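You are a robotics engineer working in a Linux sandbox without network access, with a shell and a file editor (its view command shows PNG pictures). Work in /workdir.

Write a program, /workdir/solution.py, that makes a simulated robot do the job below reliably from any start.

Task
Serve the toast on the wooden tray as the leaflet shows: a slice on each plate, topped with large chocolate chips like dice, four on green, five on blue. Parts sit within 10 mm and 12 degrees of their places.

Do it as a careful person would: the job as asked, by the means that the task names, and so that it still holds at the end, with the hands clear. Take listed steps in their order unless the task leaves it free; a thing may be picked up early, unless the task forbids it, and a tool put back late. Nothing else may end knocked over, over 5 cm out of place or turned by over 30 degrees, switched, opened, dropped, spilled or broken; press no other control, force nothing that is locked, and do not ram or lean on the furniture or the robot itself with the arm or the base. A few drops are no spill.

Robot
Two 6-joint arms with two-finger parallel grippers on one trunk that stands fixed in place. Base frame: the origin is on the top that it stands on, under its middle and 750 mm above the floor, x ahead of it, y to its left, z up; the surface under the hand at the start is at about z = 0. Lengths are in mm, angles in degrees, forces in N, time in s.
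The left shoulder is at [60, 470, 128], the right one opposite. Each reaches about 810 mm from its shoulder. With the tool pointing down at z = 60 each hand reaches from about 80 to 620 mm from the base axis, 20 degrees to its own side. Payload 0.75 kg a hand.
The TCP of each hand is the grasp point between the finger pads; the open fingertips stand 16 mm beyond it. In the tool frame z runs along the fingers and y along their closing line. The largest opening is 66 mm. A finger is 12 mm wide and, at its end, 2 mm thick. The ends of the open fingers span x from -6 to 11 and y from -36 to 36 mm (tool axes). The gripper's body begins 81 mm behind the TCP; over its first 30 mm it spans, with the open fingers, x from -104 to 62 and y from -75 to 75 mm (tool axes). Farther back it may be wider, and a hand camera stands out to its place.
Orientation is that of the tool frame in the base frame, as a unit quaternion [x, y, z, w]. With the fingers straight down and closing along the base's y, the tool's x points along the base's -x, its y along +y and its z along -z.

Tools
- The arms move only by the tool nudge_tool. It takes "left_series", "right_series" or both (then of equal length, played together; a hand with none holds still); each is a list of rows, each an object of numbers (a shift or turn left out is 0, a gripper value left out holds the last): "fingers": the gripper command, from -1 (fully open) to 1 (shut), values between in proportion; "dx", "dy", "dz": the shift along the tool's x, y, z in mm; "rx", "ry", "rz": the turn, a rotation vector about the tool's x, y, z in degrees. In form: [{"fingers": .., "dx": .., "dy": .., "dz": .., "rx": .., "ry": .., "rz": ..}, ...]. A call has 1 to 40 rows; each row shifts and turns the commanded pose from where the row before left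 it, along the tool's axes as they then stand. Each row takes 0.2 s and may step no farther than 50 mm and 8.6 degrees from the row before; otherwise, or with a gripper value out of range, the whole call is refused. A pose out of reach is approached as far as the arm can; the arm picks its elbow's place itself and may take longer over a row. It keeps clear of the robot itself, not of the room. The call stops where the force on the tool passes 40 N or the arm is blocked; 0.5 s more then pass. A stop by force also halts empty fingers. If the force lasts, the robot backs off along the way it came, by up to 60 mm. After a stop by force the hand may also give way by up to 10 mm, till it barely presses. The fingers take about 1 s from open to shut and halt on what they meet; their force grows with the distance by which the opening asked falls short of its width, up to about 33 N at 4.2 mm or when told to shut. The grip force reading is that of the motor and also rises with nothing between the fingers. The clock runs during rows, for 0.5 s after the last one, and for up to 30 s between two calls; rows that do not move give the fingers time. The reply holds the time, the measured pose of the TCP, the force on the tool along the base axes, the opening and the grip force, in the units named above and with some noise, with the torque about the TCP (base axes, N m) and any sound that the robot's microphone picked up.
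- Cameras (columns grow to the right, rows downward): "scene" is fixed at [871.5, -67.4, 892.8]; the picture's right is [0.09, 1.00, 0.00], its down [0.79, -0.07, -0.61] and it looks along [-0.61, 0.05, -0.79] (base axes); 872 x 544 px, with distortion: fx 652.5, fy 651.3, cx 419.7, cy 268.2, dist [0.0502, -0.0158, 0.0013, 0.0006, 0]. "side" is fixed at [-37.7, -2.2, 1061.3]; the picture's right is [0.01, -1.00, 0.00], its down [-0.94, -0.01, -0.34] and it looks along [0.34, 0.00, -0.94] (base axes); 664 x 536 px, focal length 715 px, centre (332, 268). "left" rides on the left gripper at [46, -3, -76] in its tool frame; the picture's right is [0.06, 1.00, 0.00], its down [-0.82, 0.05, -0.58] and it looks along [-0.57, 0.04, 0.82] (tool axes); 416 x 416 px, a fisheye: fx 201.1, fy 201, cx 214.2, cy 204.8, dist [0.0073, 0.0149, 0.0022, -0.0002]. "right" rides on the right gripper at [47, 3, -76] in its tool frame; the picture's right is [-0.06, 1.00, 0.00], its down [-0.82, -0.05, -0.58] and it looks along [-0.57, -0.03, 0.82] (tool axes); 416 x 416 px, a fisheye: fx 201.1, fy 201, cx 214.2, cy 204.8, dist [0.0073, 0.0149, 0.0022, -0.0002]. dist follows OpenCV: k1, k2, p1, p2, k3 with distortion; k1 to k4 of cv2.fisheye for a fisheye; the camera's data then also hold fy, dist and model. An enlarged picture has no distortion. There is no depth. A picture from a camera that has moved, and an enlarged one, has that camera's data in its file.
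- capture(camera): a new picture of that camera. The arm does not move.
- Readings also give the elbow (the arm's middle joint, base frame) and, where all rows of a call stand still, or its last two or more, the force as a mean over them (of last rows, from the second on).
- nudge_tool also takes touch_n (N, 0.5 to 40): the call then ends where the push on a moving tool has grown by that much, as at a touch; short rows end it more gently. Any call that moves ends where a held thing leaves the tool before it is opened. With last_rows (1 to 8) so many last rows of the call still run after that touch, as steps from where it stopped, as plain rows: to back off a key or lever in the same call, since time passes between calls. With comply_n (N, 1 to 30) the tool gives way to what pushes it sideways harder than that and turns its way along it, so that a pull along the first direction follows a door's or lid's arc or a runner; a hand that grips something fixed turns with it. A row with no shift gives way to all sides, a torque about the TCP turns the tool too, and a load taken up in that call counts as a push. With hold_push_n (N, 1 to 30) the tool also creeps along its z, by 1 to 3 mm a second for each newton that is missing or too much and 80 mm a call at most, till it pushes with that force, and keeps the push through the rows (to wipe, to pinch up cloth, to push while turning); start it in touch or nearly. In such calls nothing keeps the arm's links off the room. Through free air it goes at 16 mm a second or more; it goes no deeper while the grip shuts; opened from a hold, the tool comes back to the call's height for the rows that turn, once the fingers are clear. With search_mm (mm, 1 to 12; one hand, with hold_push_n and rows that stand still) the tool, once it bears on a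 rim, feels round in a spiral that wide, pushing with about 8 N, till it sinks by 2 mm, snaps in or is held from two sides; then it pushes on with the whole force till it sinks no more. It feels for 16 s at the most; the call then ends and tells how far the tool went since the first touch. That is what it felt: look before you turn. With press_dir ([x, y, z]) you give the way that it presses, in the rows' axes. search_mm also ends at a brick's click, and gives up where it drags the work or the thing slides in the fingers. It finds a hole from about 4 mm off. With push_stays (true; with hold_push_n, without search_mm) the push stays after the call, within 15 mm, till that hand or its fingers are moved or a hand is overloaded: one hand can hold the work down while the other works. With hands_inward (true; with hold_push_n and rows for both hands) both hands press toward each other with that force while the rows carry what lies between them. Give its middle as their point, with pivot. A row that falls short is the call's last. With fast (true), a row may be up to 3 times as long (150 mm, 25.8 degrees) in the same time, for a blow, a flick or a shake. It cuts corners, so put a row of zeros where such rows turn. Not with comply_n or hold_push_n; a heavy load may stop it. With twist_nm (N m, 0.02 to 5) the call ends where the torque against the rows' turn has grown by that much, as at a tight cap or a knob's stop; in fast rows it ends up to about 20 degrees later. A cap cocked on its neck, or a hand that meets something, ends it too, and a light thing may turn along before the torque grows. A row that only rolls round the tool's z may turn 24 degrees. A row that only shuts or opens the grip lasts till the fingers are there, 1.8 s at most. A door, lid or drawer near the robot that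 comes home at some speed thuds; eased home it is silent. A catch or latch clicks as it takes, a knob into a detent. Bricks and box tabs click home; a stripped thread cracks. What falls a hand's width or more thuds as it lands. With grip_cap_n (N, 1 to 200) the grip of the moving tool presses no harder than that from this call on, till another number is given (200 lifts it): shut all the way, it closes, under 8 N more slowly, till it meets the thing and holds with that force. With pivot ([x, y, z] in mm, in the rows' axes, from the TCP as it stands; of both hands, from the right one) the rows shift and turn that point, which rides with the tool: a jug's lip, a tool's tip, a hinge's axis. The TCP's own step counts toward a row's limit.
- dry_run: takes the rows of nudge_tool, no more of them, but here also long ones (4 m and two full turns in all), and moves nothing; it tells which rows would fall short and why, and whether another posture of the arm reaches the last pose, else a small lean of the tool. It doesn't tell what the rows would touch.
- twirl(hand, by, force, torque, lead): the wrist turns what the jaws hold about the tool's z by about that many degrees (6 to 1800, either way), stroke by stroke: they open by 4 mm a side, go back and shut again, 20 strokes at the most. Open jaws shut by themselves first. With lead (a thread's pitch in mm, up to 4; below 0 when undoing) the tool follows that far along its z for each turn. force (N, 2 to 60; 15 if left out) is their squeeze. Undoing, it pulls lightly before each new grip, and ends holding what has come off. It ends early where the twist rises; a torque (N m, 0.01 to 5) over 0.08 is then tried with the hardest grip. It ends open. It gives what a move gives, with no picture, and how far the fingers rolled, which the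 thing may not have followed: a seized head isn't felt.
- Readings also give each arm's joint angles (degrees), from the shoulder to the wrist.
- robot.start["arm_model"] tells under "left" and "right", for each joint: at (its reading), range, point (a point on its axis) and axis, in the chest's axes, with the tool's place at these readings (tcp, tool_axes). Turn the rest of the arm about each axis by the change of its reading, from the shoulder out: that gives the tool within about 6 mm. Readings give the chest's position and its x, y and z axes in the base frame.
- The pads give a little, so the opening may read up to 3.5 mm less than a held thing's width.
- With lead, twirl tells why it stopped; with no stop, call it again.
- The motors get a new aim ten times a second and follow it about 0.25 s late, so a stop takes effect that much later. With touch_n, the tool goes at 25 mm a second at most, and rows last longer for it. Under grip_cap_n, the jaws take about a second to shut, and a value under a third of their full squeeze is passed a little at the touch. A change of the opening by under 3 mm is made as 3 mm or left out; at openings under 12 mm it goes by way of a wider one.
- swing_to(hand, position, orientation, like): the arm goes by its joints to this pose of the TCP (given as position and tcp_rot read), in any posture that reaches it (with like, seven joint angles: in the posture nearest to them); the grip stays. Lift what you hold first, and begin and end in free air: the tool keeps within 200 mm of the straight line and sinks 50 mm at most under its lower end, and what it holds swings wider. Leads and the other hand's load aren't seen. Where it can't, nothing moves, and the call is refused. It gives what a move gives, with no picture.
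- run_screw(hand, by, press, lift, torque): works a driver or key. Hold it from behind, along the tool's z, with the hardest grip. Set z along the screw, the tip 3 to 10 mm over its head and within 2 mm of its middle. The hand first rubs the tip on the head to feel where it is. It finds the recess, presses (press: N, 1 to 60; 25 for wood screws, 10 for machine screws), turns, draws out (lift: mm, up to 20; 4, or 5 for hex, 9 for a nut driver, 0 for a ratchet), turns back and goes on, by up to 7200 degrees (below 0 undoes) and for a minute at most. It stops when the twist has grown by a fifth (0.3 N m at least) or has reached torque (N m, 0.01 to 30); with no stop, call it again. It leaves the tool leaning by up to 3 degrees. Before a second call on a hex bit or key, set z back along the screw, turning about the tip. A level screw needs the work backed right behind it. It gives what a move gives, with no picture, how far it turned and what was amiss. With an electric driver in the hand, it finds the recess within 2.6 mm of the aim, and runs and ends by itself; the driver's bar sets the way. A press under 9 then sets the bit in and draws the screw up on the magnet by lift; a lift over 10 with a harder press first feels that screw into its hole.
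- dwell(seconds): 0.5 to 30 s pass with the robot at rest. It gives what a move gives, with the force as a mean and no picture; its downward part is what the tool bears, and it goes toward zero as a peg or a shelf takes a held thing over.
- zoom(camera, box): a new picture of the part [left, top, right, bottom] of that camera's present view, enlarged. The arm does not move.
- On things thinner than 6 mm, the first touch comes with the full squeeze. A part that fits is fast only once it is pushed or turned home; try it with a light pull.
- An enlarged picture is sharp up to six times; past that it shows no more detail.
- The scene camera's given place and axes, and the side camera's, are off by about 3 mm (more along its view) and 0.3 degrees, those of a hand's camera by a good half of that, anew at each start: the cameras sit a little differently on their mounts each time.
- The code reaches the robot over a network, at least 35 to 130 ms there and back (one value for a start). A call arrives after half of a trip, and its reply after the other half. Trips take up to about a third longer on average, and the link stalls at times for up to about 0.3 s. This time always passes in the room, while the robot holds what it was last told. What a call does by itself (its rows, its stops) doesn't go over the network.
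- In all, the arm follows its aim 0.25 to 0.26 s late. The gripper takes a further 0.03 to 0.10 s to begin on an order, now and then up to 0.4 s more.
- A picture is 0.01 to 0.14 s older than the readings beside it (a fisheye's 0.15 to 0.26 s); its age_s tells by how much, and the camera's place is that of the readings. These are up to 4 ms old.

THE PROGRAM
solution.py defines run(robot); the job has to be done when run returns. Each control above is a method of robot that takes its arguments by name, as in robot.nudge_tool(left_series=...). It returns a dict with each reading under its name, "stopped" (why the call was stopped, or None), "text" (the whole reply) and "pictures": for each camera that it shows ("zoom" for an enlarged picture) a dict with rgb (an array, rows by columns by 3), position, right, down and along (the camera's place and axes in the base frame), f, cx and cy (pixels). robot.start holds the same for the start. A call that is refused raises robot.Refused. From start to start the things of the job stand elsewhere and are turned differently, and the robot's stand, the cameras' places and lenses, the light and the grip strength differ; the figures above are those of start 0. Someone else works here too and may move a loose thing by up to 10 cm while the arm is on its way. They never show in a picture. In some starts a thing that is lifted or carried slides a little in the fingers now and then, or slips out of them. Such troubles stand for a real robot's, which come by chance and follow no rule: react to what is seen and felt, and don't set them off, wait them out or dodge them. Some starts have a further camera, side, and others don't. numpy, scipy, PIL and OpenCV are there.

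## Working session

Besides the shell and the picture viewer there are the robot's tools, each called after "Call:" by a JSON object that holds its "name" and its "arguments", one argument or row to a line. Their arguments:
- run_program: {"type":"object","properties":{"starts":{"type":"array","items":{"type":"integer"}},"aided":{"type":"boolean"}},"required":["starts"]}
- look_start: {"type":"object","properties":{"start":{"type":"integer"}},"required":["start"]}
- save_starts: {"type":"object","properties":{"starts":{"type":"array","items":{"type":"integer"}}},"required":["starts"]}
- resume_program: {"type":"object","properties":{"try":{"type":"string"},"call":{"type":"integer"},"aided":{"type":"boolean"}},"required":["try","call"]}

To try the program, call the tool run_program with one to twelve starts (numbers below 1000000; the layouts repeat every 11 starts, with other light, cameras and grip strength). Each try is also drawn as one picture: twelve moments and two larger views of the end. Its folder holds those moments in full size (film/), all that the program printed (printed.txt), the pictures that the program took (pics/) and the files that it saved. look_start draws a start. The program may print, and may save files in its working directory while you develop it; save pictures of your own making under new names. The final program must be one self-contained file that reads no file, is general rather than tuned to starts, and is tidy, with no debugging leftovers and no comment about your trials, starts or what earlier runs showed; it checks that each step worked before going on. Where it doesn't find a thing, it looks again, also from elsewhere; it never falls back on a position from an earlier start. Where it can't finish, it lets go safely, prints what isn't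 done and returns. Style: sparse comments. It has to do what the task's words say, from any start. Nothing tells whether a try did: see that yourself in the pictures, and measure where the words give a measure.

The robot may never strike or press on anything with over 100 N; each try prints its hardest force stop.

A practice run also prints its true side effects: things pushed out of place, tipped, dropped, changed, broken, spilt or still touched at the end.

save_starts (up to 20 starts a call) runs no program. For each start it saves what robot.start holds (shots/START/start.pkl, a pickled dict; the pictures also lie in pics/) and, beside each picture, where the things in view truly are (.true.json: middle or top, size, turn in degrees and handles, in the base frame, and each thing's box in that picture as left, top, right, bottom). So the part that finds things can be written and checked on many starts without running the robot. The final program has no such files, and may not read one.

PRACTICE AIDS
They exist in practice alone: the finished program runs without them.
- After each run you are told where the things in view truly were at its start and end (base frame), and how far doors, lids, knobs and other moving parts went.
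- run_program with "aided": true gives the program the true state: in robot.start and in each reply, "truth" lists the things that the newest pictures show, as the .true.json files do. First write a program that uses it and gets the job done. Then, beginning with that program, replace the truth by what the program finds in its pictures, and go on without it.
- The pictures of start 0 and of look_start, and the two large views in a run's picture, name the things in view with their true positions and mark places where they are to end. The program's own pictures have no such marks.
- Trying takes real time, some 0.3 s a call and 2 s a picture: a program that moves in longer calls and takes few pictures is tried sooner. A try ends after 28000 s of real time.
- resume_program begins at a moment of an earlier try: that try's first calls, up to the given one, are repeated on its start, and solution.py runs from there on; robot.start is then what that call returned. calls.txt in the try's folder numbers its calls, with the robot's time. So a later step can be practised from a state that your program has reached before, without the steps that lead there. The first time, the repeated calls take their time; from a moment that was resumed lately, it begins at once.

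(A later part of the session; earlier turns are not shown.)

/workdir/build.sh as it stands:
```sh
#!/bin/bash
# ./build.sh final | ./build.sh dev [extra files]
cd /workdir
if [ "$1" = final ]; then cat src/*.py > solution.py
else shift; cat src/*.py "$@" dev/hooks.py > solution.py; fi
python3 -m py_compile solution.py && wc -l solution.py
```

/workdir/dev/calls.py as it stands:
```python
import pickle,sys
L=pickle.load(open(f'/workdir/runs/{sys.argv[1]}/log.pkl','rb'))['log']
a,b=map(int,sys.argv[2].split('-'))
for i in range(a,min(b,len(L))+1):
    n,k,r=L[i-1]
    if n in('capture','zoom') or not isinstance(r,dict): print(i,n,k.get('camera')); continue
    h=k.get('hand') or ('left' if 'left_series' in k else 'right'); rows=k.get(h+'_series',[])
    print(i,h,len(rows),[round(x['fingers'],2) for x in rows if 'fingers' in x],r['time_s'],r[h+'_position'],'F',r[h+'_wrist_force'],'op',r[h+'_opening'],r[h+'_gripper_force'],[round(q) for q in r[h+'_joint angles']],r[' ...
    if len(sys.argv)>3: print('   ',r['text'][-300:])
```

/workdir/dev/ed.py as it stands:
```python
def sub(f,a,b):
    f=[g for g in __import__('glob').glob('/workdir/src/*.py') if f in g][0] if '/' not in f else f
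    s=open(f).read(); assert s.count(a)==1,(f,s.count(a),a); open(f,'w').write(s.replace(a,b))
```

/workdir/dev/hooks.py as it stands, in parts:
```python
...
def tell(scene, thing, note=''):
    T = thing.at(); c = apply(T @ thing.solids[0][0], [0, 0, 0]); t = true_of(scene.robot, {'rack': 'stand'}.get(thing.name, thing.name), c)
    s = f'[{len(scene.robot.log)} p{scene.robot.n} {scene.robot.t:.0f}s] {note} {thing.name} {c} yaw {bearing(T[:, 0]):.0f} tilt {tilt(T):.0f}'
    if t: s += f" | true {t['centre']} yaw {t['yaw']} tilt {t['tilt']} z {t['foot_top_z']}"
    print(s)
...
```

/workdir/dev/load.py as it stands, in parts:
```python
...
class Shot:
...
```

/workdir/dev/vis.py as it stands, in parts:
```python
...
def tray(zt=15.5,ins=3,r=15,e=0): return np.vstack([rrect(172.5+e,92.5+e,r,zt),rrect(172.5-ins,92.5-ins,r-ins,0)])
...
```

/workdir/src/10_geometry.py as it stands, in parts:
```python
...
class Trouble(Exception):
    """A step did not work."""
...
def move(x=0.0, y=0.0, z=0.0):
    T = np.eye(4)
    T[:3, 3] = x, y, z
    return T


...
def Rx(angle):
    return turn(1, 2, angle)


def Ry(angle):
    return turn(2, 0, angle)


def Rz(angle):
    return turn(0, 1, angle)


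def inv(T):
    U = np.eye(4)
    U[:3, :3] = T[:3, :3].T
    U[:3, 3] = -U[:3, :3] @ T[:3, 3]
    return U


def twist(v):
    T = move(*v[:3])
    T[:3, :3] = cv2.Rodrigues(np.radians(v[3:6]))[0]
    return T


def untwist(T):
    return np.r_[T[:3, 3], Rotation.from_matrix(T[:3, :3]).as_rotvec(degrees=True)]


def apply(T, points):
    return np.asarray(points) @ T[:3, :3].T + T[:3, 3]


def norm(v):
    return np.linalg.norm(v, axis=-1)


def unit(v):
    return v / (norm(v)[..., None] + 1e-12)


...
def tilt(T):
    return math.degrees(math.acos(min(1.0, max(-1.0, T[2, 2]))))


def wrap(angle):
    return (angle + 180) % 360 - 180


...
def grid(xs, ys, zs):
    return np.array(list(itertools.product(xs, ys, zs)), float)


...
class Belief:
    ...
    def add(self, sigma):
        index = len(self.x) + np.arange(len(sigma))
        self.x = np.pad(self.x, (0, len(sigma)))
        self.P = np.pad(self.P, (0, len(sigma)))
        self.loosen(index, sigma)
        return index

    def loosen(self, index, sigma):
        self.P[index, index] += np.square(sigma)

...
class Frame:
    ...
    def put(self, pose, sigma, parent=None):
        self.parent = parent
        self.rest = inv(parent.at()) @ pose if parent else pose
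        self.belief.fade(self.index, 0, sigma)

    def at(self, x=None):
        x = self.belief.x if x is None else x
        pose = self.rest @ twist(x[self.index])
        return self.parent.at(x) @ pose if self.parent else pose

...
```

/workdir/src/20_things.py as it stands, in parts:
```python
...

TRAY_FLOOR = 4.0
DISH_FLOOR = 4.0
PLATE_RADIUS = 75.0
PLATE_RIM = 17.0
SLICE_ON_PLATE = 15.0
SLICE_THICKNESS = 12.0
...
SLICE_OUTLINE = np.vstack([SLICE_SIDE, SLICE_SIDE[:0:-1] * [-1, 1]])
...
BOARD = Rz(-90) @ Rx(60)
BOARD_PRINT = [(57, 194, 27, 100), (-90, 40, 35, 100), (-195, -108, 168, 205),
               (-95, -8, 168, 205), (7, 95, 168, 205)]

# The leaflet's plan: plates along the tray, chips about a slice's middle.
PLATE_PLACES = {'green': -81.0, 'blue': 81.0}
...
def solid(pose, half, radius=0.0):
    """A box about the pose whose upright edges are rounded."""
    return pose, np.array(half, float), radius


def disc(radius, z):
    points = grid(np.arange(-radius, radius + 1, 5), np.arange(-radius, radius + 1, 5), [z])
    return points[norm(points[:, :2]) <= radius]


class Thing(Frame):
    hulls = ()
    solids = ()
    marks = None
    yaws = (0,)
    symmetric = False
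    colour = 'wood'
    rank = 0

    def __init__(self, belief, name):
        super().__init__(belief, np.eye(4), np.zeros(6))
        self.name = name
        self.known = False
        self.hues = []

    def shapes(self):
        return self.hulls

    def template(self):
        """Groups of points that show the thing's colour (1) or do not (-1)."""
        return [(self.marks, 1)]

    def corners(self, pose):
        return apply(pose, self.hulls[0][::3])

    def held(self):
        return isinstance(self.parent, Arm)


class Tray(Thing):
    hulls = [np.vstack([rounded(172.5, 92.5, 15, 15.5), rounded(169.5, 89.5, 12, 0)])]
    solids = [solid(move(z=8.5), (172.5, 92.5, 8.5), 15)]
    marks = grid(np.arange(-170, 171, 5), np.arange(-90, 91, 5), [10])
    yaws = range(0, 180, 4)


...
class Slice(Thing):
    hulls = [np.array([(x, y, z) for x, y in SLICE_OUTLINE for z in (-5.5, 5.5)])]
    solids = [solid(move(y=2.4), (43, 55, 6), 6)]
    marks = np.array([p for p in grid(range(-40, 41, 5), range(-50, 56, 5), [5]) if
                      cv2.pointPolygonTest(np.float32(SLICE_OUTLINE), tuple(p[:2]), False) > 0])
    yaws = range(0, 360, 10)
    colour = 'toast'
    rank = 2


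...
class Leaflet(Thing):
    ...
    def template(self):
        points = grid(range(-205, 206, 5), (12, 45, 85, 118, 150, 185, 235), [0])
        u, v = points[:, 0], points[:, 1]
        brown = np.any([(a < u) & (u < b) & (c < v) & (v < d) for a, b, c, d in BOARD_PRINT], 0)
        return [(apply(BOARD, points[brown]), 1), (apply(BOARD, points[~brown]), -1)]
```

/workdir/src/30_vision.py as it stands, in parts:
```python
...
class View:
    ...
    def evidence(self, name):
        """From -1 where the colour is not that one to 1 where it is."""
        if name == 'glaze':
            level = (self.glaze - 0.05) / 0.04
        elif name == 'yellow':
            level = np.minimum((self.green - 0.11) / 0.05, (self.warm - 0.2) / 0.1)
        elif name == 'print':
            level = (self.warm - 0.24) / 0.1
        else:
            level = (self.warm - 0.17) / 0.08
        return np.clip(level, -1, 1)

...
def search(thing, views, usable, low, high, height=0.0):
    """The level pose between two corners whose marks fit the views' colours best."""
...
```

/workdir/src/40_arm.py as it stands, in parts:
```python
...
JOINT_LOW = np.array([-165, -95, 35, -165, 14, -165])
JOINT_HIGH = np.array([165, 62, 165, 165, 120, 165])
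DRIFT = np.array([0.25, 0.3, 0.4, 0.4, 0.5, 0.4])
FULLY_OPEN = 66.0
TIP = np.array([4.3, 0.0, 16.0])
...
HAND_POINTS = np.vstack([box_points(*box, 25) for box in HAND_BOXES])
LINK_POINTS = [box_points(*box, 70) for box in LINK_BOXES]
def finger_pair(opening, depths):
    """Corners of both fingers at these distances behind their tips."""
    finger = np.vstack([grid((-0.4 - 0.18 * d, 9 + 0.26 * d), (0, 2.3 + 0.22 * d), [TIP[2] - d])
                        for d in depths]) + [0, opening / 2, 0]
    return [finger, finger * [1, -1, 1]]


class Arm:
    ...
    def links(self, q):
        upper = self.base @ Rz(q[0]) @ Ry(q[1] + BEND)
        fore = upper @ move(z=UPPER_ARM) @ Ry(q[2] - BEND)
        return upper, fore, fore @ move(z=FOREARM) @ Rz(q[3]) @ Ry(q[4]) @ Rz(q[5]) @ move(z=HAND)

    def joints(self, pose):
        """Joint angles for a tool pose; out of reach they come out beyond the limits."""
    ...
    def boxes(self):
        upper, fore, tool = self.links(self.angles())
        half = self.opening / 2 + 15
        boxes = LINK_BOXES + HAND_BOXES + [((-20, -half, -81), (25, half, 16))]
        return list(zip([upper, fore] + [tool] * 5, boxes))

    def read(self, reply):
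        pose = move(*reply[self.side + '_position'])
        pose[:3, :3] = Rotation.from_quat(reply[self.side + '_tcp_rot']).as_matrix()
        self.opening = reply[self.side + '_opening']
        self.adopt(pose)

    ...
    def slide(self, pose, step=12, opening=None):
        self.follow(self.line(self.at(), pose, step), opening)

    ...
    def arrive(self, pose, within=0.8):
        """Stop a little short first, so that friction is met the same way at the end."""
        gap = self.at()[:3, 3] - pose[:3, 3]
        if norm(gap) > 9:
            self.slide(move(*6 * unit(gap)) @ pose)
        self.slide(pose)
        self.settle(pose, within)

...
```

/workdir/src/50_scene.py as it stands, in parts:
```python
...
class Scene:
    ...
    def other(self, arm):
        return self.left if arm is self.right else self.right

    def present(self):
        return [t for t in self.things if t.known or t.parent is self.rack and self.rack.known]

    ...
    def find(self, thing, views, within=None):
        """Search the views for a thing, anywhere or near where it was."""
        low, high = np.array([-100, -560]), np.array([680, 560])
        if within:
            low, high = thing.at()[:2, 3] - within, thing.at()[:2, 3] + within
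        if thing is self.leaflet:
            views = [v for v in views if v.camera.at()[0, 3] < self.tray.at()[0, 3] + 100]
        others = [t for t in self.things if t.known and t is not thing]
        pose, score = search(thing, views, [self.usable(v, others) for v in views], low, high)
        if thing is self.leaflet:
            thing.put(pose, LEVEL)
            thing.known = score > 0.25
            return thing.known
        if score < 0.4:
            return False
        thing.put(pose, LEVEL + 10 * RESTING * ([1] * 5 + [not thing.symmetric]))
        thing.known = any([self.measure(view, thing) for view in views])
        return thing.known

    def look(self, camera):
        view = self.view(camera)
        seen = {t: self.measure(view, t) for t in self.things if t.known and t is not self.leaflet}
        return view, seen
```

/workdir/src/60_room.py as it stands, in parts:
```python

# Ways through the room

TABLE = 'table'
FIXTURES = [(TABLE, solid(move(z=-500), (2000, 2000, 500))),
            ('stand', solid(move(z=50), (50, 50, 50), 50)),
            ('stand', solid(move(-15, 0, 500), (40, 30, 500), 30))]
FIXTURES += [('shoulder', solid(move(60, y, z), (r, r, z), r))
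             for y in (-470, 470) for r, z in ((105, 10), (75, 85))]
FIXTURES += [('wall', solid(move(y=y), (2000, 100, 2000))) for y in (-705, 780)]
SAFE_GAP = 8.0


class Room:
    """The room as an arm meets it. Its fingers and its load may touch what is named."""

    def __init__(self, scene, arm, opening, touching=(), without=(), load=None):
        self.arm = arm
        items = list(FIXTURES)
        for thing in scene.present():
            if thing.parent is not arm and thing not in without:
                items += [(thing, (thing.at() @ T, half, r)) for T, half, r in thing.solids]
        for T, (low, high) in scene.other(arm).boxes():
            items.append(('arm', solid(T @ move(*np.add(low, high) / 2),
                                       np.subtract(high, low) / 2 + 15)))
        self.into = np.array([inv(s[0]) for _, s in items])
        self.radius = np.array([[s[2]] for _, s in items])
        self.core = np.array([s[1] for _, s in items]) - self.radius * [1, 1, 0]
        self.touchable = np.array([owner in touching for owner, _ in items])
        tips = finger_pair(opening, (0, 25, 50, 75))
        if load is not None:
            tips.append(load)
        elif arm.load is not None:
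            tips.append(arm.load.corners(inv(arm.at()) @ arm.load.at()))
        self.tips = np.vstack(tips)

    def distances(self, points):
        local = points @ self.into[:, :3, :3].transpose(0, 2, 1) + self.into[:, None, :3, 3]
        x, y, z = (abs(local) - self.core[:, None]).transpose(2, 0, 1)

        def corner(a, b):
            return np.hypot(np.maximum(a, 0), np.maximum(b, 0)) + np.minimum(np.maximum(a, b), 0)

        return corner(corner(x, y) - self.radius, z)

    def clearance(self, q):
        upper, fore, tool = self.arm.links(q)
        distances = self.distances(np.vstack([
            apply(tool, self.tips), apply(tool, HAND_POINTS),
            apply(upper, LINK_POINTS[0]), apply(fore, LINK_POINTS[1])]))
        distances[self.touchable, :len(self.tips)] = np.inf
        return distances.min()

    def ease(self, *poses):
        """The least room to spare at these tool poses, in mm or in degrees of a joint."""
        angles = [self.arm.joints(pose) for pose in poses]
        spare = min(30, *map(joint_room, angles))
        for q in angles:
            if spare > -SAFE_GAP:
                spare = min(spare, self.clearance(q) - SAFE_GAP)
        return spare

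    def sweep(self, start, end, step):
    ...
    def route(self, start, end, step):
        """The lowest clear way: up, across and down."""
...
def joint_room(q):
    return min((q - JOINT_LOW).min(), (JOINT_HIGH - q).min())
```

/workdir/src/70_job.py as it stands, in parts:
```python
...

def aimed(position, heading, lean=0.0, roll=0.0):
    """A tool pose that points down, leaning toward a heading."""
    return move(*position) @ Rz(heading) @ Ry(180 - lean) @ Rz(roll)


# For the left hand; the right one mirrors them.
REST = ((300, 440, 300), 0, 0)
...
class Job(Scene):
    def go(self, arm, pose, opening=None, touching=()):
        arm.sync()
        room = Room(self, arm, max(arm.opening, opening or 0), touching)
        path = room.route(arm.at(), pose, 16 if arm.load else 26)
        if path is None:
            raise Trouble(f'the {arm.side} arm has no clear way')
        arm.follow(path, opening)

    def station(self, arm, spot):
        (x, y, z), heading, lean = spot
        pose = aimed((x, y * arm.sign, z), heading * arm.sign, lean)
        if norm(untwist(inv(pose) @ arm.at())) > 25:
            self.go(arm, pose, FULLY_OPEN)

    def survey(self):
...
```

View /workdir/pics/m.png

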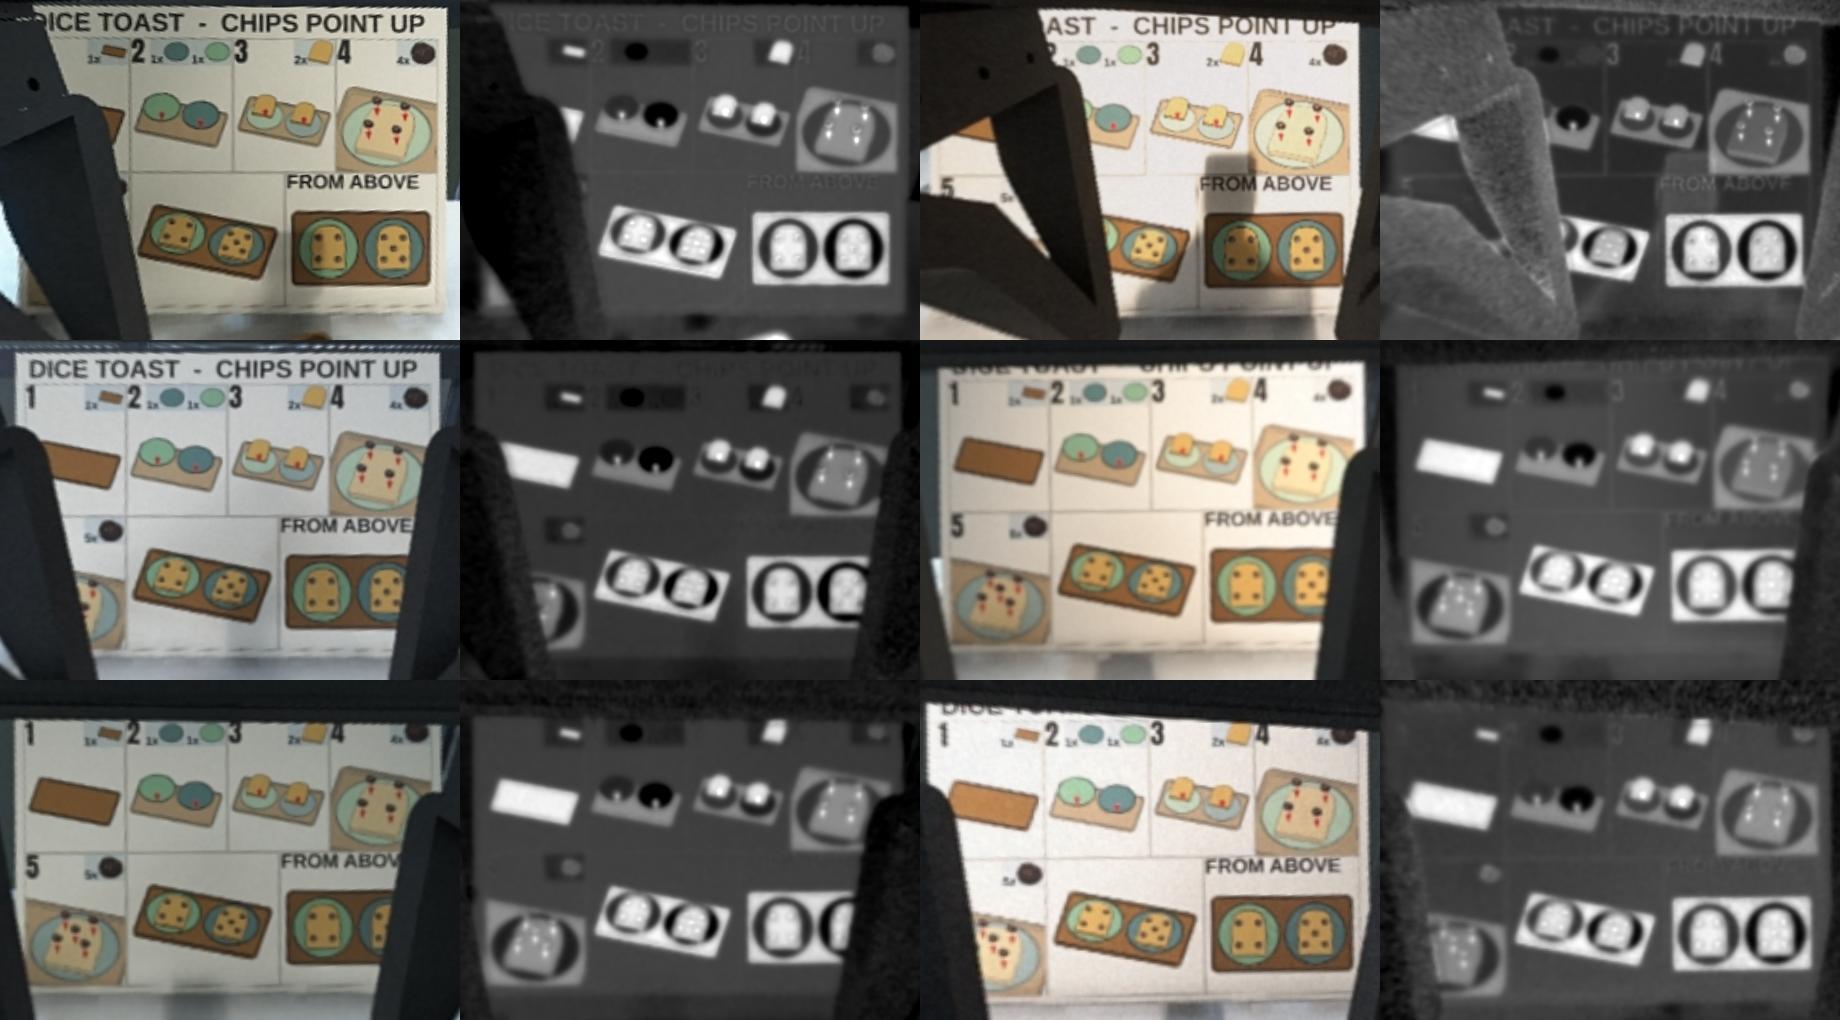

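```bash
cd /workdir && python3 - <<'E'
exec(open('/workdir/dev/ed.py').read())
sub('20_',"""BOARD_PRINT = [(57, 194, 27, 100), (-90, 40, 35, 100), (-195, -108, 168, 205),
               (-95, -8, 168, 205), (7, 95, 168, 205)]
""","""# Strips across the leaflet: how far up, from where and to where.
BOARD_PRINTED = [(42, 62, 192), (92, 62, 192), (62, -85, 35), (92, -80, 40), (195, -190, -112)]
BOARD_BLANK = [(15, -90, 205), (125, -90, 50), (125, -205, -145), (150, -205, 95),
               (240, -205, 205)]
""")
sub('20_',"""        points = grid(range(-205, 206, 5), (12, 45, 85, 118, 150, 185, 235), [0])
        u, v = points[:, 0], points[:, 1]
        brown = np.any([(a < u) & (u < b) & (c < v) & (v < d) for a, b, c, d in BOARD_PRINT], 0)
        return [(apply(BOARD, points[brown]), 1), (apply(BOARD, points[~brown]), -1)]
""","""        return [(apply(BOARD, [(u, v, 0) for v, a, b in strips for u in range(a, b, 5)]), sign)
                for strips, sign in ((BOARD_PRINTED, 1), (BOARD_BLANK, -1))]
""")
sub('30_',"level = (self.warm - 0.24) / 0.1","level = (cv2.morphologyEx(self.warm, cv2.MORPH_CLOSE, np.ones((9, 9))) - 0.21) / 0.07")
sub('50_',"thing.known = score > 0.25","thing.known = score > 0.5")
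sub('20_',"TRAY_FLOOR = 4.0","TRAY_FLOOR = 5.0")
E
cat > dev/x2.py <<'E'


def rim_grip(heading, roll, elevation=45, depth=12, lift=2.2):
    return (Rz(heading) @ move(-PLATE_RADIUS, 0, PLATE_RIM) @ Ry(90 + elevation) @ move(-lift, 0, depth) @ Rz(roll) @ move(*-TIP))

def run(robot):
    job = Job(robot); job.survey()
    for t in job.things[:6]: tell(job, t)
    for arm in job.arms: job.station(arm, REST)
    arm = job.left; rng = np.random.default_rng(0); out = []
    room = Room(job, arm, 18, touching=(TABLE,), without=job.things)
    for i in range(20000):
        if len(out) >= 260: break
        if i % 2: T = move(rng.uniform(-20, 260), rng.uniform(-80, 400), rng.uniform(0, 40)) @ rim_grip(rng.uniform(0, 360), rng.choice([90, -90]))
        else: T = aimed((rng.uniform(-20, 260), rng.uniform(-80, 450), rng.uniform(20, 150)), rng.uniform(0, 360), rng.uniform(0, 60), rng.uniform(0, 360))
        q = arm.joints(T)
        if joint_room(q) < 0: continue
        U, F, T = arm.links(q)
        d = room.distances(np.vstack([apply(T, room.tips), apply(T, HAND_POINTS), apply(F, LINK_POINTS[1])])).min(1)
        if d[0] < 0 or not -5 < d[1:7].min() < 70: continue
        q0 = arm.joints(arm.aim); q1 = arm.joints(move(z=200) @ T)
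        if joint_room(q1) < 0: continue
        path = [arm.links(q0 + t * (q1 - q0))[2] for t in np.linspace(.1, 1, 10)] + [move(z=z) @ T for z in (100, 50, 0)]
        rows, last = [], arm.aim
        for P in path:
            rows.append(dict(zip(('dx', 'dy', 'dz', 'rx', 'ry', 'rz'), untwist(inv(last) @ P).tolist()))); last = P
        try: r = robot.dry_run(left_series=rows)
        except robot.Refused: continue
        out.append((q, d, {k: v for k, v in r.items() if k != 'pictures'}))
    with open('dry.pkl', 'wb') as f: pickle.dump(out, f)
E
./build.sh dev dev/x2.py
```

```text
1077 solution.py
```

Call:
{"name": "run_program", "arguments": {
  "starts": [1],
  "aided": true
}}

```text
start 1: the program ran to its end; ended at 52 s after 278 calls; force stops 0; side effects: none; picture: runs/012_start1/film.png
truly, at the start (base frame, mm): wooden tray middle [281.0, 12.0, 9.0], turned 83.0 degrees; green plate middle [158.0, 305.0, 10.0], turned 86.0 degrees; toast slice middle [351.0, 328.0, 67.0], turned -94.0 degrees; large chocolate chip middle [567.0, -281.0, 10.0], turned -52.0 degrees; large chocolate chip middle [578.0, -242.0, 10.0], turned -5.0 degrees; large chocolate chip middle [553.0, -209.0, 10.0], turned 42.0 degrees; large chocolate chip middle [512.0, -208.0, 10.0], turned 89.0 degrees; blue plate middle [148.0, -307.0, 10.0], turned -19.0 degrees; toast slice middle [403.0, 325.0, 67.0], turned -94.0 degrees; large chocolate chip middle [486.0, -239.0, 10.0], turned 136.0 degrees; large chocolate chip middle [494.0, -279.0, 10.0], turned -177.0 degrees; large chocolate chip middle [530.0, -298.0, 10.0], turned -130.0 degrees; large chocolate chip middle [548.0, -251.0, 10.0], turned -83.0 degrees; large chocolate chip middle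 [514.0, -251.0, 10.0], turned -36.0 degrees; leaflet middle [569.0, 142.0, 133.0], turned -92.0 degrees; wooden toast stand middle [377.0, 327.0, 28.0], turned -94.0 degrees
truly, at the end (base frame, mm): wooden tray middle [281.0, 12.0, 9.0], turned 83.0 degrees; green plate middle [158.0, 305.0, 10.0], turned 86.0 degrees; toast slice middle [351.0, 328.0, 67.0], turned -94.0 degrees; large chocolate chip middle [567.0, -281.0, 10.0], turned -52.0 degrees; large chocolate chip middle [578.0, -242.0, 10.0], turned -5.0 degrees; large chocolate chip middle [553.0, -209.0, 10.0], turned 42.0 degrees; large chocolate chip middle [512.0, -208.0, 10.0], turned 89.0 degrees; blue plate middle [148.0, -307.0, 10.0], turned -19.0 degrees; toast slice middle [403.0, 325.0, 67.0], turned -94.0 degrees; large chocolate chip middle [486.0, -239.0, 10.0], turned 136.0 degrees; large chocolate chip middle [494.0, -279.0, 10.0], turned -177.0 degrees; large chocolate chip middle [530.0, -298.0, 10.0], turned -130.0 degrees; large chocolate chip middle [548.0, -251.0, 10.0], turned -83.0 degrees; large chocolate chip middle [514.0, -251.0, 10.0], turned -36.0 degrees; wooden toast stand middle [377.0, 327.0, 28.0], turned -94.0 degrees; wide yellow dish middle [531.0, -251.0, 16.0], turned -52.0 degrees
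[16 p10 21s]  tray [279.3  11.    8.3] yaw 84 tilt 0 | true [281.0, 12.0, 9.0] yaw 83.0 tilt 0 z [0.0, 17.0]
[16 p10 21s]  dish [ 532.4 -251.9   15.7] yaw -0 tilt 0
[16 p10 21s]  green plate [156.5 304.    9.3] yaw 0 tilt 0 | true [158.0, 305.0, 10.0] yaw 86.0 tilt 0 z [0.0, 19.0]
[16 p10 21s]  blue plate [ 147.9 -308.8    9.4] yaw -0 tilt 0 | true [148.0, -307.0, 10.0] yaw -19.0 tilt 0 z [0.0, 19.0]
[16 p10 21s]  leaflet [594.1 138.8 106.6] yaw -3 tilt 0 | true [569.0, 142.0, 133.0] yaw -92.0 tilt 0 z [0.0, 265.0]
[16 p10 21s]  rack [376.6 327.2  27.8] yaw -4 tilt 0 | true [377.0, 327.0, 28.0] yaw -94.0 tilt 0 z [0.0, 55.0]
calls 278 pics 10 time 34.9
```

```bash
cd /workdir && python3 - <<'E'
import pickle,numpy as np,collections,re
np.set_printoptions(precision=0,suppress=True,linewidth=200)
o=pickle.load(open('runs/012_start1/dry.pkl','rb'))
print(len(o),list(o[0][2]))
c=collections.Counter(re.sub(r'-?[\d.]+','#',r['text'])[:330] for q,d,r in o)
for k,v in c.most_common(6): print(v,k)
E
```

```text
260 ['stopped', 'text', 'every row is in reach', 'truth']
206 every row is in reach
18 left hand would fall short: row # (row #: the arm would meet the robot's body; short by # mm and # degrees; no clear posture reaches the last pose from here; it does with the tool turned by [#, #, #] degrees about the base axes)
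10 left hand would fall short: row #, # (row #: joint # at its end (# is at the shoulder); short by # mm and # degrees; another posture of the arm reaches the last pose)
5 left hand would fall short: row # (row #: joint # at its end (# is at the shoulder); short by # mm and # degrees; another posture of the arm reaches the last pose)
5 left hand would fall short: row #, #, #, #, # (row #: the arm would meet the robot's body; short by # mm and # degrees; another posture of the arm reaches the last pose)
3 left hand would fall short: row # (row #: the arm would meet the robot's body; short by # mm and # degrees; no clear posture reaches the last pose from here)
```

```bash
cd /workdir && cat > dev/t5.py <<'E'
exec(open('/workdir/dev/load.py').read())
import re
np.set_printoptions(precision=0)
o=pickle.load(open('runs/012_start1/dry.pkl','rb'))
sc=Scene(Shot(1)); a=sc.left; room=Room(sc,a,66)
ok=[]
for q,d,r in o:
    U,F,T=a.links(q); P=np.vstack([apply(T, room.tips), apply(T, HAND_POINTS), apply(F, LINK_POINTS[1])]); D=room.distances(P)[1:7]
    i,j=np.unravel_index(D.argmin(),D.shape)
    m=re.search(r'row ([\d, ]+) \(row \d+: (.*?); short by (\S+)',r['text'])
    if m and (m[1] in('13','12, 13') or 'joint' in m[2]): print(q,i,round(D.min()),P[j],apply(inv(T),P[j]),m[1],m[2][:22],m[3])
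    elif not m: ok.append((i,round(D.min())))
for i in range(6): print(i,sorted(d for k,d in ok if k==i)[:25])
E
python3 dev/t5.py
```

```text
[-114.   -5.  150.   57.   52.  164.] 5 38 [ 67. 357. 168.] [-104.   22. -152.] 12, 13 joint 6 at its end (1  29.0
[ -74.    0.  142.  -93.   25. -150.] 0 48 [69. 69. 63.] [-0. 35. 16.] 12, 13 joint 6 at its end (1  12.0
[ -80.  -10.  152.  -18.   63. -125.] 5 2 [105. 407. 139.] [-104.   22. -108.] 13 the arm would meet the 38.0
[ 28.  -8. 160. -45.  62.  62.] 5 2 [137. 470.  94.] [ 62.   0. -95.] 13 the arm would meet the 13.0
[ -36.  -32.  156.   11.   49. -136.] 5 1 [114. 416. 145.] [ -30.   75. -111.] 13 the arm would meet the 23.0
[-89.  17. 123.  87.  25. 155.] 0 20 [55. 44. 83.] [ 62.  14. -95.] 12, 13 joint 6 at its end (1  16.0
[-131.   -7.  144.   16.   76. -109.] 5 17 [ 35. 381.  52.] [ 9. 35. 16.] 13 the arm would meet the 38.0
[-110.   -1.  142.   92.   22.  155.] 0 15 [ 1. 65. 71.] [  9. -35.  16.] 13 joint 6 at its end (1  42.0
[ -68.   20.  116.  -71.   39. -156.] 0 43 [ 92. -15.  42.] [-0. 35. 16.] 11, 12, 13 joint 6 at its end (1  24.0
[-102.    2.  106.    0.   72.   23.] 1 7 [-54.  23. 240.] [-104.   22. -108.] 13 the arm would meet the 39.0
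[ -77.  -25.  159.   35.   52. -115.] 5 -5 [ 86. 405. 123.] [  30.   75. -111.] 13 the arm would meet the 36.0
[-159.  -10.  161.   61.   65.   41.] 5 3 [ 15. 406. 106.] [ -30.  -75. -111.] 12, 13 the arm would meet the 17.0
[-140.  -11.  150.   30.   61.   93.] 5 26 [ 23. 376. 127.] [-30. -75. -81.] 13 the arm would meet the 15.0
[-136.  -22.  165.   51.   62.  -48.] 5 -4 [ 57. 399. 105.] [ 62. -14. -95.] 13 the arm would meet the 52.0
[-98.  -9. 157. 131.  18. 124.] 5 56 [  8. 356. 194.] [  17.   31. -253.] 13 joint 6 at its end (1  47.0
[-98. -26. 156.  -3.  72. 164.] 5 -8 [ 71. 404.  33.] [ -0. -33.  16.] 12, 13 the arm would meet the 18.0
[ -46.   -6.  156. -113.   25. -130.] 5 57 [124. 355. 148.] [ -55.  -35. -200.] 12, 13 joint 6 at its end (1  21.0
[-154.  -16.  163.   50.   62.  -54.] 5 -4 [ 27. 407.  96.] [ 62. -14. -95.] 12, 13 the arm would meet the 12.0
[-160.   -7.  150.   26.   77.  112.] 5 9 [-24. 475. 143.] [-104.  -22. -108.] 13 the arm would meet the 48.0
[ -59.  -11.  159. -122.   20. -129.] 5 46 [146. 396. 194.] [  12.  -32. -254.] 13 joint 6 at its end (1  48.0
[-24. -32. 162.  31.  34.  30.] 5 2 [134. 448. 108.] [  30.  -75. -111.] 13 the arm would meet the 14.0
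[-82.  -8. 161. 113.  28. 126.] 5 30 [101. 374. 140.] [ -55.   35. -200.] 12, 13 joint 6 at its end (1  25.0
[-116.  -12.  150.   20.   56.   59.] 4 27 [ 52. 338.  13.] [ -0. -35.  16.] 13 the arm would meet the 29.0
[ -76.   13.  127.  -85.   27. -155.] 0 7 [57.  0. 49.] [-0. 35. 16.] 12, 13 joint 6 at its end (1  23.0
[  -0.  -17.  151.  -13.   70. -140.] 5 1 [136. 477. 168.] [ -79.   22. -108.] 13 the arm would meet the 39.0
[ -99.   -2.  146.   12.   68. -144.] 4 -6 [ 63. 371.  14.] [-0. 33. 16.] 12, 13 the arm would meet the 31.0
[ -72.   39.   82.  -41.   83. -143.] 0 -16 [33.  9. 42.] [ 9. 35. 16.] 13 the arm would meet the 7.0
[-94.   3. 147.  48.  61. 121.] 5 29 [ 87. 369. 114.] [-104.  -22. -108.] 13 the arm would meet the 10.0
[-15.  -7. 161. -74.  52.  14.] 5 28 [132. 396.  80.] [  30.   75. -111.] 13 the arm would meet the 18.0
[-140.  -14.  162.   83.   38.  138.] 5 10 [ -1. 411. 155.] [ -55.   35. -200.] 11, 12, 13 joint 6 at its end (1  6.0
[-135.   -2.  157.   70.   62.   69.] 5 16 [  6. 397.  65.] [-104.  -22. -130.] 12, 13 the arm would meet the 9.0
[-83. -18. 159.  81.  32. 153.] 5 23 [ 90. 377. 176.] [ -55.   35. -200.] 12, 13 joint 6 at its end (1  9.0
[-50.   7. 141. -15.  76.  78.] 4 16 [ 74. 367.  36.] [  9. -33.  16.] 13 the arm would meet the 49.0
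[-149.    3.  148.   28.   70.  109.] 5 24 [-36. 447. 114.] [-104.  -22. -108.] 13 the arm would meet the 23.0
[-112.    4.  153.   42.   74. -154.] 5 6 [ 67. 389. 102.] [-10.  75. -81.] 13 the arm would meet the 44.0
[ -71.  -34.  157.   23.   55. -156.] 5 -2 [ 74. 398. 146.] [ -30.   75. -111.] 13 the arm would meet the 18.0
[-113.   -7.  149.   96.   22.  150.] 0 52 [ -3. 102.  68.] [  9. -35.  16.] 13 joint 6 at its end (1  43.0
[-92.  14. 128.  82.  32. 150.] 0 34 [58. 60. 77.] [ 62.  14. -81.] 12, 13 joint 6 at its end (1  49.0
[ -74.  -11.  160. -114.   23. -132.] 5 40 [ 56. 355. 153.] [ -55.  -35. -200.] 12, 13 joint 6 at its end (1  8.0
[-113.    7.  135.   92.   24.  151.] 0 -10 [-13.  37.  55.] [ -0. -35.  16.] 12, 13 joint 6 at its end (1  12.0
[ -75.    8.  131.  -87.   23. -157.] 0 27 [76. 13. 61.] [-0. 35. 16.] 13 joint 6 at its end (1  51.0
[ -33.  -19.  151.   -5.   55. -102.] 5 12 [134. 424. 123.] [-30.  75. -81.] 13 the arm would meet the 43.0
[-106.   14.  126.   75.   37.  153.] 0 -5 [-13.  40.  95.] [ 62. -14. -68.] 11, 12, 13 joint 6 at its end (1  12.0
[-72. -31. 161.  24.  47. -63.] 5 7 [ 93. 398. 175.] [  40.   35. -155.] 13 the arm would meet the 15.0
[ -82.   36.   77.  -21.   65. -110.] 0 -8 [ 38. -17.  74.] [ 22.  46. -34.] 13 the arm would meet the 31.0
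0 [-5, 3, 4, 4, 6, 11, 17, 17, 17, 18, 19, 19, 20, 22, 24, 25, 26, 27, 28, 28, 29, 30, 32, 34, 35]
1 [-2, 1, 2, 4, 6, 7, 8, 8, 8, 10, 10, 10, 12, 13, 13, 14, 15, 21, 22, 25, 34, 37, 39, 41, 42]
2 []
3 []
4 [18, 27, 30, 30, 32, 47, 48, 52, 52, 53, 57, 58, 58, 59, 60]
5 [-6, -4, -3, -2, 1, 3, 4, 4, 5, 6, 6, 7, 7, 8, 9, 10, 12, 13, 14, 14, 14, 14, 14, 15, 15]
```

```bash
cd /workdir
python3 - <<'E'
exec(open('/workdir/dev/ed.py').read())
s=open('src/60_room.py').read()
s='''

# Ways through the room

GROUND, KEEP_OUT = 'ground', 'keep out'
FIXTURES = [(GROUND, solid(move(z=-500), (2000, 2000, 500))),
            ('stand', solid(move(z=50), (50, 50, 50), 50)),
            ('stand', solid(move(-20, 0, 500), (50, 32, 500), 30))]
FIXTURES += [(kind, solid(move(60, y, z), (r, r, z), r)) for y in (-470, 470) for kind, r, z in
             (('shoulder', 100, 10), ('shoulder', 75, 85), (KEEP_OUT, 130, 12), (KEEP_OUT, 100, 90))]
FIXTURES += [('wall', solid(move(y=y), (2000, 100, 2000))) for y in (-705, 780)]
SAFE_GAP = 8.0


class Room:
    """The room as an arm meets it. Its fingers and its load may touch what is named."""

    def __init__(self, scene, arm, opening, touching=(), without=(), load=None):
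        self.arm = arm
        items = list(FIXTURES)
        for thing in scene.present():
            if thing.parent is not arm and thing not in without:
                items += [(thing, (thing.at() @ T, half, r)) for T, half, r in thing.solids]
        if scene.tray.known:
            items.append((GROUND, solid(scene.tray.at(), (170, 90, TRAY_FLOOR))))
        for T, (low, high) in scene.other(arm).boxes():
            items.append(('arm', solid(T @ move(*np.add(low, high) / 2),
                                       np.subtract(high, low) / 2 + 20)))
        self.into = np.array([inv(s[0]) for _, s in items])
        self.radius = np.array([[s[2]] for _, s in items])
        self.core = np.array([s[1] for _, s in items]) - self.radius * [1, 1, 0]
        if load is None and arm.load is not None:
            load = arm.load.corners(inv(arm.at()) @ arm.load.at())
        load = np.zeros((0, 3)) if load is None else load
        fingers = np.vstack(finger_pair(opening, (0, 7, 14, 21, 28, 36, 45, 60, 75)))
        self.points = np.vstack([load, fingers, HAND_POINTS])
        self.allowance = np.zeros((len(items), len(self.points) + sum(map(len, LINK_POINTS))))
        self.allowance[:, len(load):len(load) + len(fingers)] = SAFE_GAP - 1
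        self.allowance[[owner in touching for owner, _ in items], :len(load) + len(fingers)] = 1e3
        self.allowance[[owner == KEEP_OUT for owner, _ in items], :len(load)] = 1e3

'''+s[s.index('    def distances'):]
open('src/60_room.py','w').write(s)
sub('60_','''        distances = self.distances(np.vstack([
            apply(tool, self.tips), apply(tool, HAND_POINTS),
            apply(upper, LINK_POINTS[0]), apply(fore, LINK_POINTS[1])]))
        distances[self.touchable, :len(self.tips)] = np.inf
        return distances.min()
''','''        points = np.vstack([apply(tool, self.points), apply(upper, LINK_POINTS[0]),
                            apply(fore, LINK_POINTS[1])])
        return (self.distances(points) + self.allowance).min()
''')
sub('60_','''        """The least room to spare at these tool poses, in mm or in degrees of a joint."""
        angles = [self.arm.joints(pose) for pose in poses]
        spare = min(30, *map(joint_room, angles))
        for q in angles:
            if spare > -SAFE_GAP:
                spare = min(spare, self.clearance(q) - SAFE_GAP)
        return spare
''','''        """From 0 where a pose cannot be taken to 1 where hand and joints have room to spare."""
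        angles = [self.arm.joints(pose) for pose in poses]
        bend = min(map(joint_room, angles))
        if bend <= 0:
            return 0.0
        gap = max(0, min(map(self.clearance, angles)) - SAFE_GAP)
        return (1 - math.exp(-bend / 10)) * (1 - math.exp(-gap / 8))
''')
sub('20_',"    solids = [solid(move(z=8.5), (172.5, 92.5, 8.5), 15)]\n","""    solids = [solid(move(0, y, 8.5), (172.5, 3.5, 8.5)) for y in (-89, 89)]
    solids += [solid(move(x, 0, 8.5), (3.5, 92.5, 8.5)) for x in (-169, 169)]
""")
sub('40_',"[165, 62, 165, 165, 120, 165]","[165, 62, 160, 165, 120, 165]")
E
sed -i "s/c = apply(T @ thing.solids\[0\]\[0\], \[0, 0, 0\])/c = apply(T, (thing.hulls[0].min(0) + thing.hulls[0].max(0)) \/ 2)/" dev/hooks.py
cat > src/65_grips.py <<'E'


# Grips: tool poses in the frame of what is gripped

def aimed(position, heading, lean=0.0, roll=0.0):
    """A tool pose that points down, leaning toward a heading."""
    return move(*position) @ Rz(heading) @ Ry(180 - lean) @ Rz(roll)


def up(pose, height):
    return move(z=height) @ pose


def back(pose, distance):
    return pose @ move(z=-distance)


def about(point, spin):
    return move(*point) @ twist(np.r_[0, 0, 0, spin]) @ move(*-point)


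def rim_grip(heading, roll):
    """One finger under a plate's rim and one on it."""
    rim = aimed((-PLATE_RADIUS, 0, PLATE_RIM), 0, 45)
    return Rz(heading) @ rim @ move(-2.5, 0, 14) @ Rz(roll) @ move(*-TIP)


def face_grip(side, roll):
    """A finger on each face of a slice, coming from its round end (side 0) or from beside it."""
    way = move(y=15) @ Rz(-side)
    inside = [r for r in range(60) if within_slice(apply(way, [0, r, 0]))]
    return way @ move(y=max(inside) - 22) @ Rx(90) @ Rz(roll) @ move(*-TIP)


def held_edge(grip):
    """The direction in a slice's frame of the edge that a grip comes over."""
    edges = np.array([(1.0, 0, 0), (-1, 0, 0), (0, 1, 0), (0, -1, 0)])
    return edges[np.argmin(edges @ grip[:3, 2])]


def laying(grip, slope):
    """Tool poses that lay a slice down at the origin.

    It is stood on its far edge; then the lower finger lets the near edge down and slips out.
    """
    near = held_edge(grip)
    axis, reach = np.cross(near, [0, 0, 1]), SLICE_OUTLINE @ near[:2]
    stood = about(near * reach.min() - [0, 0, SLICE_THICKNESS / 2], slope * axis) @ grip
    lower = TIP - [0, np.sign(grip[2, 1]) * FULLY_OPEN / 2, 0]
    opened = stood @ move(y=np.sign(grip[2, 1]) * (FULLY_OPEN - SLICE_THICKNESS - 10) / 2)
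    steep = about(np.zeros(3), (48 - slope) * axis) @ opened
    tip = apply(opened, lower)
    exit_point = axis * (tip @ axis) + near * (reach.max() - 2) - [0, 0, 1]
    lowered = move(*exit_point - apply(steep, lower)) @ steep
    return [stood, opened, lowered, move(*30 * near + [0, 0, 22]) @ lowered]
E
python3 - <<'E'
exec(open('/workdir/dev/ed.py').read())
sub('20_',"""    marks = np.array([p for p in grid(range(-40, 41, 5), range(-50, 56, 5), [5]) if
                      cv2.pointPolygonTest(np.float32(SLICE_OUTLINE), tuple(p[:2]), False) > 0])
""","""    marks = np.array([point for point in disc(70, 5) if within_slice(point)])
""")
sub('20_',"""class Thing(Frame):""","""def within_slice(point):
    return cv2.pointPolygonTest(np.float32(SLICE_OUTLINE), tuple(point[:2]), False) > 0


class Thing(Frame):""")
sub('70_','''def aimed(position, heading, lean=0.0, roll=0.0):
    """A tool pose that points down, leaning toward a heading."""
    return move(*position) @ Rz(heading) @ Ry(180 - lean) @ Rz(roll)


''','')
E
cat >> src/70_job.py <<'E'

    def see(self, arm, *things):
        """Look with a hand's camera; the things have to be where they are believed to be."""
        view, seen = self.look(arm.camera)
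        for thing in things:
            if not seen.get(thing):
                raise Trouble(f'the {thing.name} is not where it was')
        return view

    def transfer(self, arm, thing, picks, places):
        """The best pick and place of the same grip that a clear way joins.

        Each is given as (grip's name, ease, tool pose in free air, details).
        """
        def merit(pair):
            way = arm.joints(pair[0][2]) - arm.joints(pair[1][2])
            return pair[0][1] * pair[1][1] * math.exp(-norm(way) / 600)

        pairs = [(a, b) for a in picks if a[1] for b in places if b[1] and a[0] == b[0]]
        for pick, place in sorted(pairs, key=merit, reverse=True)[:12]:
            room = Room(self, arm, 15, without=[thing], load=thing.corners(inv(pick[3])))
            if room.route(pick[2], place[2], 35):
                return merit((pick, place)), pick[3], place[3]
        return 0.0, None, None

    # Plates

    def plate_place(self, name):
        return self.tray.at() @ Rz(self.end) @ move(PLATE_PLACES[name], 0, TRAY_FLOOR)

    def rim_choices(self, arm, plate, pose, grips):
        room = Room(self, arm, 17, touching=(GROUND, plate), without=[plate])
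        for name, grip in grips:
            tool = pose @ grip
            ease = room.ease(tool, back(tool, 15), up(tool, 55), up(back(tool, 45), 40))
            yield name, ease, up(tool, 55), grip

    def plan_plate(self, name):
        plate = self.plates[name]
        arm = self.left if plate.at()[1, 3] > 0 else self.right
        grips = [(roll, rim_grip(h, roll)) for roll in (90, -90) for h in range(0, 360, 10)]
        picks, places = (list(self.rim_choices(arm, plate, pose, grips))
                         for pose in (plate.at(), self.plate_place(name)))
        return *self.transfer(arm, plate, picks, places), arm

    def set_plate(self, name):
        plate = self.plates[name]
        merit, grip, release, arm = self.plan_plate(name)
        if not merit:
            raise Trouble(f'the {plate.name} cannot be reached')
        self.station(self.other(arm), REST)
        self.go(arm, up(back(plate.at() @ grip, 45), 40), 17)
        self.see(arm, plate)
        arm.arrive(back(plate.at() @ grip, 22), 1.5)
        self.see(arm, plate)
        arm.slide(back(plate.at() @ grip, 17))
        arm.arrive(plate.at() @ grip, 3)
        arm.fingers(0, 200)
        pinch = apply(arm.at(), TIP - [0, 0, 7])
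        droop = about(pinch, 11 * unit(np.cross([0, 0, 1], arm.at()[:3, 2])))
        plate.put(droop @ plate.at(), [3, 3, 6, 4, 4, 0], arm)
        arm.load = plate
        arm.slide(up(arm.at(), 55), 8)
        self.see(arm, plate)
        self.go(arm, up(self.plate_place(name) @ release, 55))
        for height in (24, 2):
            self.belief.loosen(plate.index, [4, 4, 4, 3, 3, 0])
            self.see(arm, plate)
            pinch = apply(arm.at(), TIP - [0, 0, 7])
            droop = tilt(plate.at()) * unit(np.cross(plate.at()[:3, 2], [0, 0, 1]))
            level = about(pinch, droop) @ plate.at()
            shift = (self.plate_place(name) - level)[:3, 3]
            arm.slide(up(move(*shift) @ arm.at(), height), 6)
        arm.fingers(17)
        arm.load = None
        plate.put(self.plate_place(name), [6, 6, 1, .5, .5, 0], self.tray)
        arm.slide(back(arm.at(), 40), 8)
        arm.slide(up(arm.at(), 50))
        self.see(arm, plate)

    # Slices

    def slice_place(self, name):
        place = self.plate_place(name)
        return move(*(self.plates[name].at() - place)[:2, 3] * 0.7, SLICE_ON_PLATE) @ place

    def plan_slice(self, name, toast, without=()):
        arm, goal = self.left, self.slice_place(name)
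        narrow, wide = (Room(self, arm, opening, (GROUND, self.plates[name]), [toast, *without])
                        for opening in (30, FULLY_OPEN))
        picks, places = [], []
        for side, roll in itertools.product(range(-90, 91, 15), (0, 180)):
            grip = face_grip(side, roll)
            tool = toast.at() @ grip
            ease = narrow.ease(tool, back(tool, 70), up(tool, 60))
            ease *= math.cos(math.radians(wrap(4 * side) / 4)) ** 3
            picks.append(((side, roll), ease, up(tool, 60), grip))
            for face, slope in itertools.product((0, 180), (30, 37, 44) if ease else ()):
                poses = [goal @ pose for pose in laying(Ry(face) @ grip, slope)]
                ease = min(narrow.ease(poses[0], up(poses[0], 40)), wide.ease(*poses[1:]))
                places.append(((side, roll), ease * (1.3 - slope / 100), up(poses[0], 40),
                               (face, slope)))
        return self.transfer(arm, toast, picks, places)

    def lay_slice(self, name, toast):
        arm, plate = self.left, self.plates[name]
        self.station(self.other(arm), REST)
        merit, grip, details = self.plan_slice(name, toast)
        if not merit:
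            raise Trouble(f'no way to lay a slice on the {plate.name}')
        face, slope = details
        self.go(arm, back(toast.at() @ grip, 70), 30)
        self.see(arm, self.rack)
        arm.arrive(back(toast.at() @ grip, 32), 2)
        self.see(arm, self.rack)
        arm.arrive(toast.at() @ grip, 1)
        arm.fingers(0, 5)
        toast.put(toast.at() @ Ry(face), [2, 2, 1, 2, 2, 2], arm)
        toast.known, arm.load = True, toast
        arm.slide(up(arm.at(), 60), 8)
        self.look(arm.camera)

        def poses():
            return [self.slice_place(name) @ pose
                    for pose in laying(inv(toast.at()) @ arm.at(), slope)]

        self.go(arm, up(poses()[0], 40))
        self.belief.loosen(toast.index, [4, 4, 1, 1, 1, 4])
        for camera in [arm.camera] + self.fixed:
            self.look(camera)
        stood, opened, lowered, clear = poses()
        arm.arrive(up(stood, 3), 2)
        arm.load = None
        toast.put(self.slice_place(name), [8, 8, 3, 3, 3, 8], self.tray)
        arm.fingers(22)
        arm.slide(opened, 8, FULLY_OPEN)
        arm.slide(lowered, 6)
        arm.slide(clear, 6)
        arm.slide(up(clear, 70))
        self.see(arm, toast)


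def run(robot):
    job = Job(robot)
    job.survey()
    for arm in job.arms:
        job.station(arm, REST)
    job.end = 0 if job.tray.at()[:2, 1] @ [1, 1] > 0 else 180
    for name in PLATE_PLACES:
        job.set_plate(name)
    for name, toast in zip(PLATE_PLACES, job.rack.slices):
        job.lay_slice(name, toast)
E
cat > dev/talk.py <<'E'


def _wrap(cls, name, before=None, after=None):
    f = getattr(cls, name)
    def g(s, *a, **k):
        if before: before(s, *a, **k)
        r = f(s, *a, **k)
        if after: after(s, r, *a, **k)
        return r
    setattr(cls, name, g)
def _looked(s, r, cam):
    bad = [t.name for t, v in r[1].items() if v is False]
    if bad: print(f'[{len(s.robot.log)} p{s.robot.n}] {cam.name} misses', bad)
    for t in s.rack.slices:
        if t.held(): tell(s, t, f'{cam.name} {r[1].get(t)} op {t.parent.opening}')
_wrap(Scene, 'look', after=_looked)
_wrap(Job, 'transfer', after=lambda s, r, arm, thing, *a: print('plan', thing.name, f'{r[0]:.2f}', r[0] and r[1][:3, 2], r[2] if isinstance(r[2], tuple) else ''))
_wrap(Job, 'set_plate', after=lambda s, r, n: tell(s, s.plates[n], f'SET off {(s.plates[n].at() - s.plate_place(n))[:3, 3]}'))
_wrap(Job, 'lay_slice', after=lambda s, r, n, t: tell(s, t, f'LAID off {untwist(inv(s.slice_place(n)) @ t.at())}'))
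E
./build.sh dev dev/talk.py
```

```text
1274 solution.py
```

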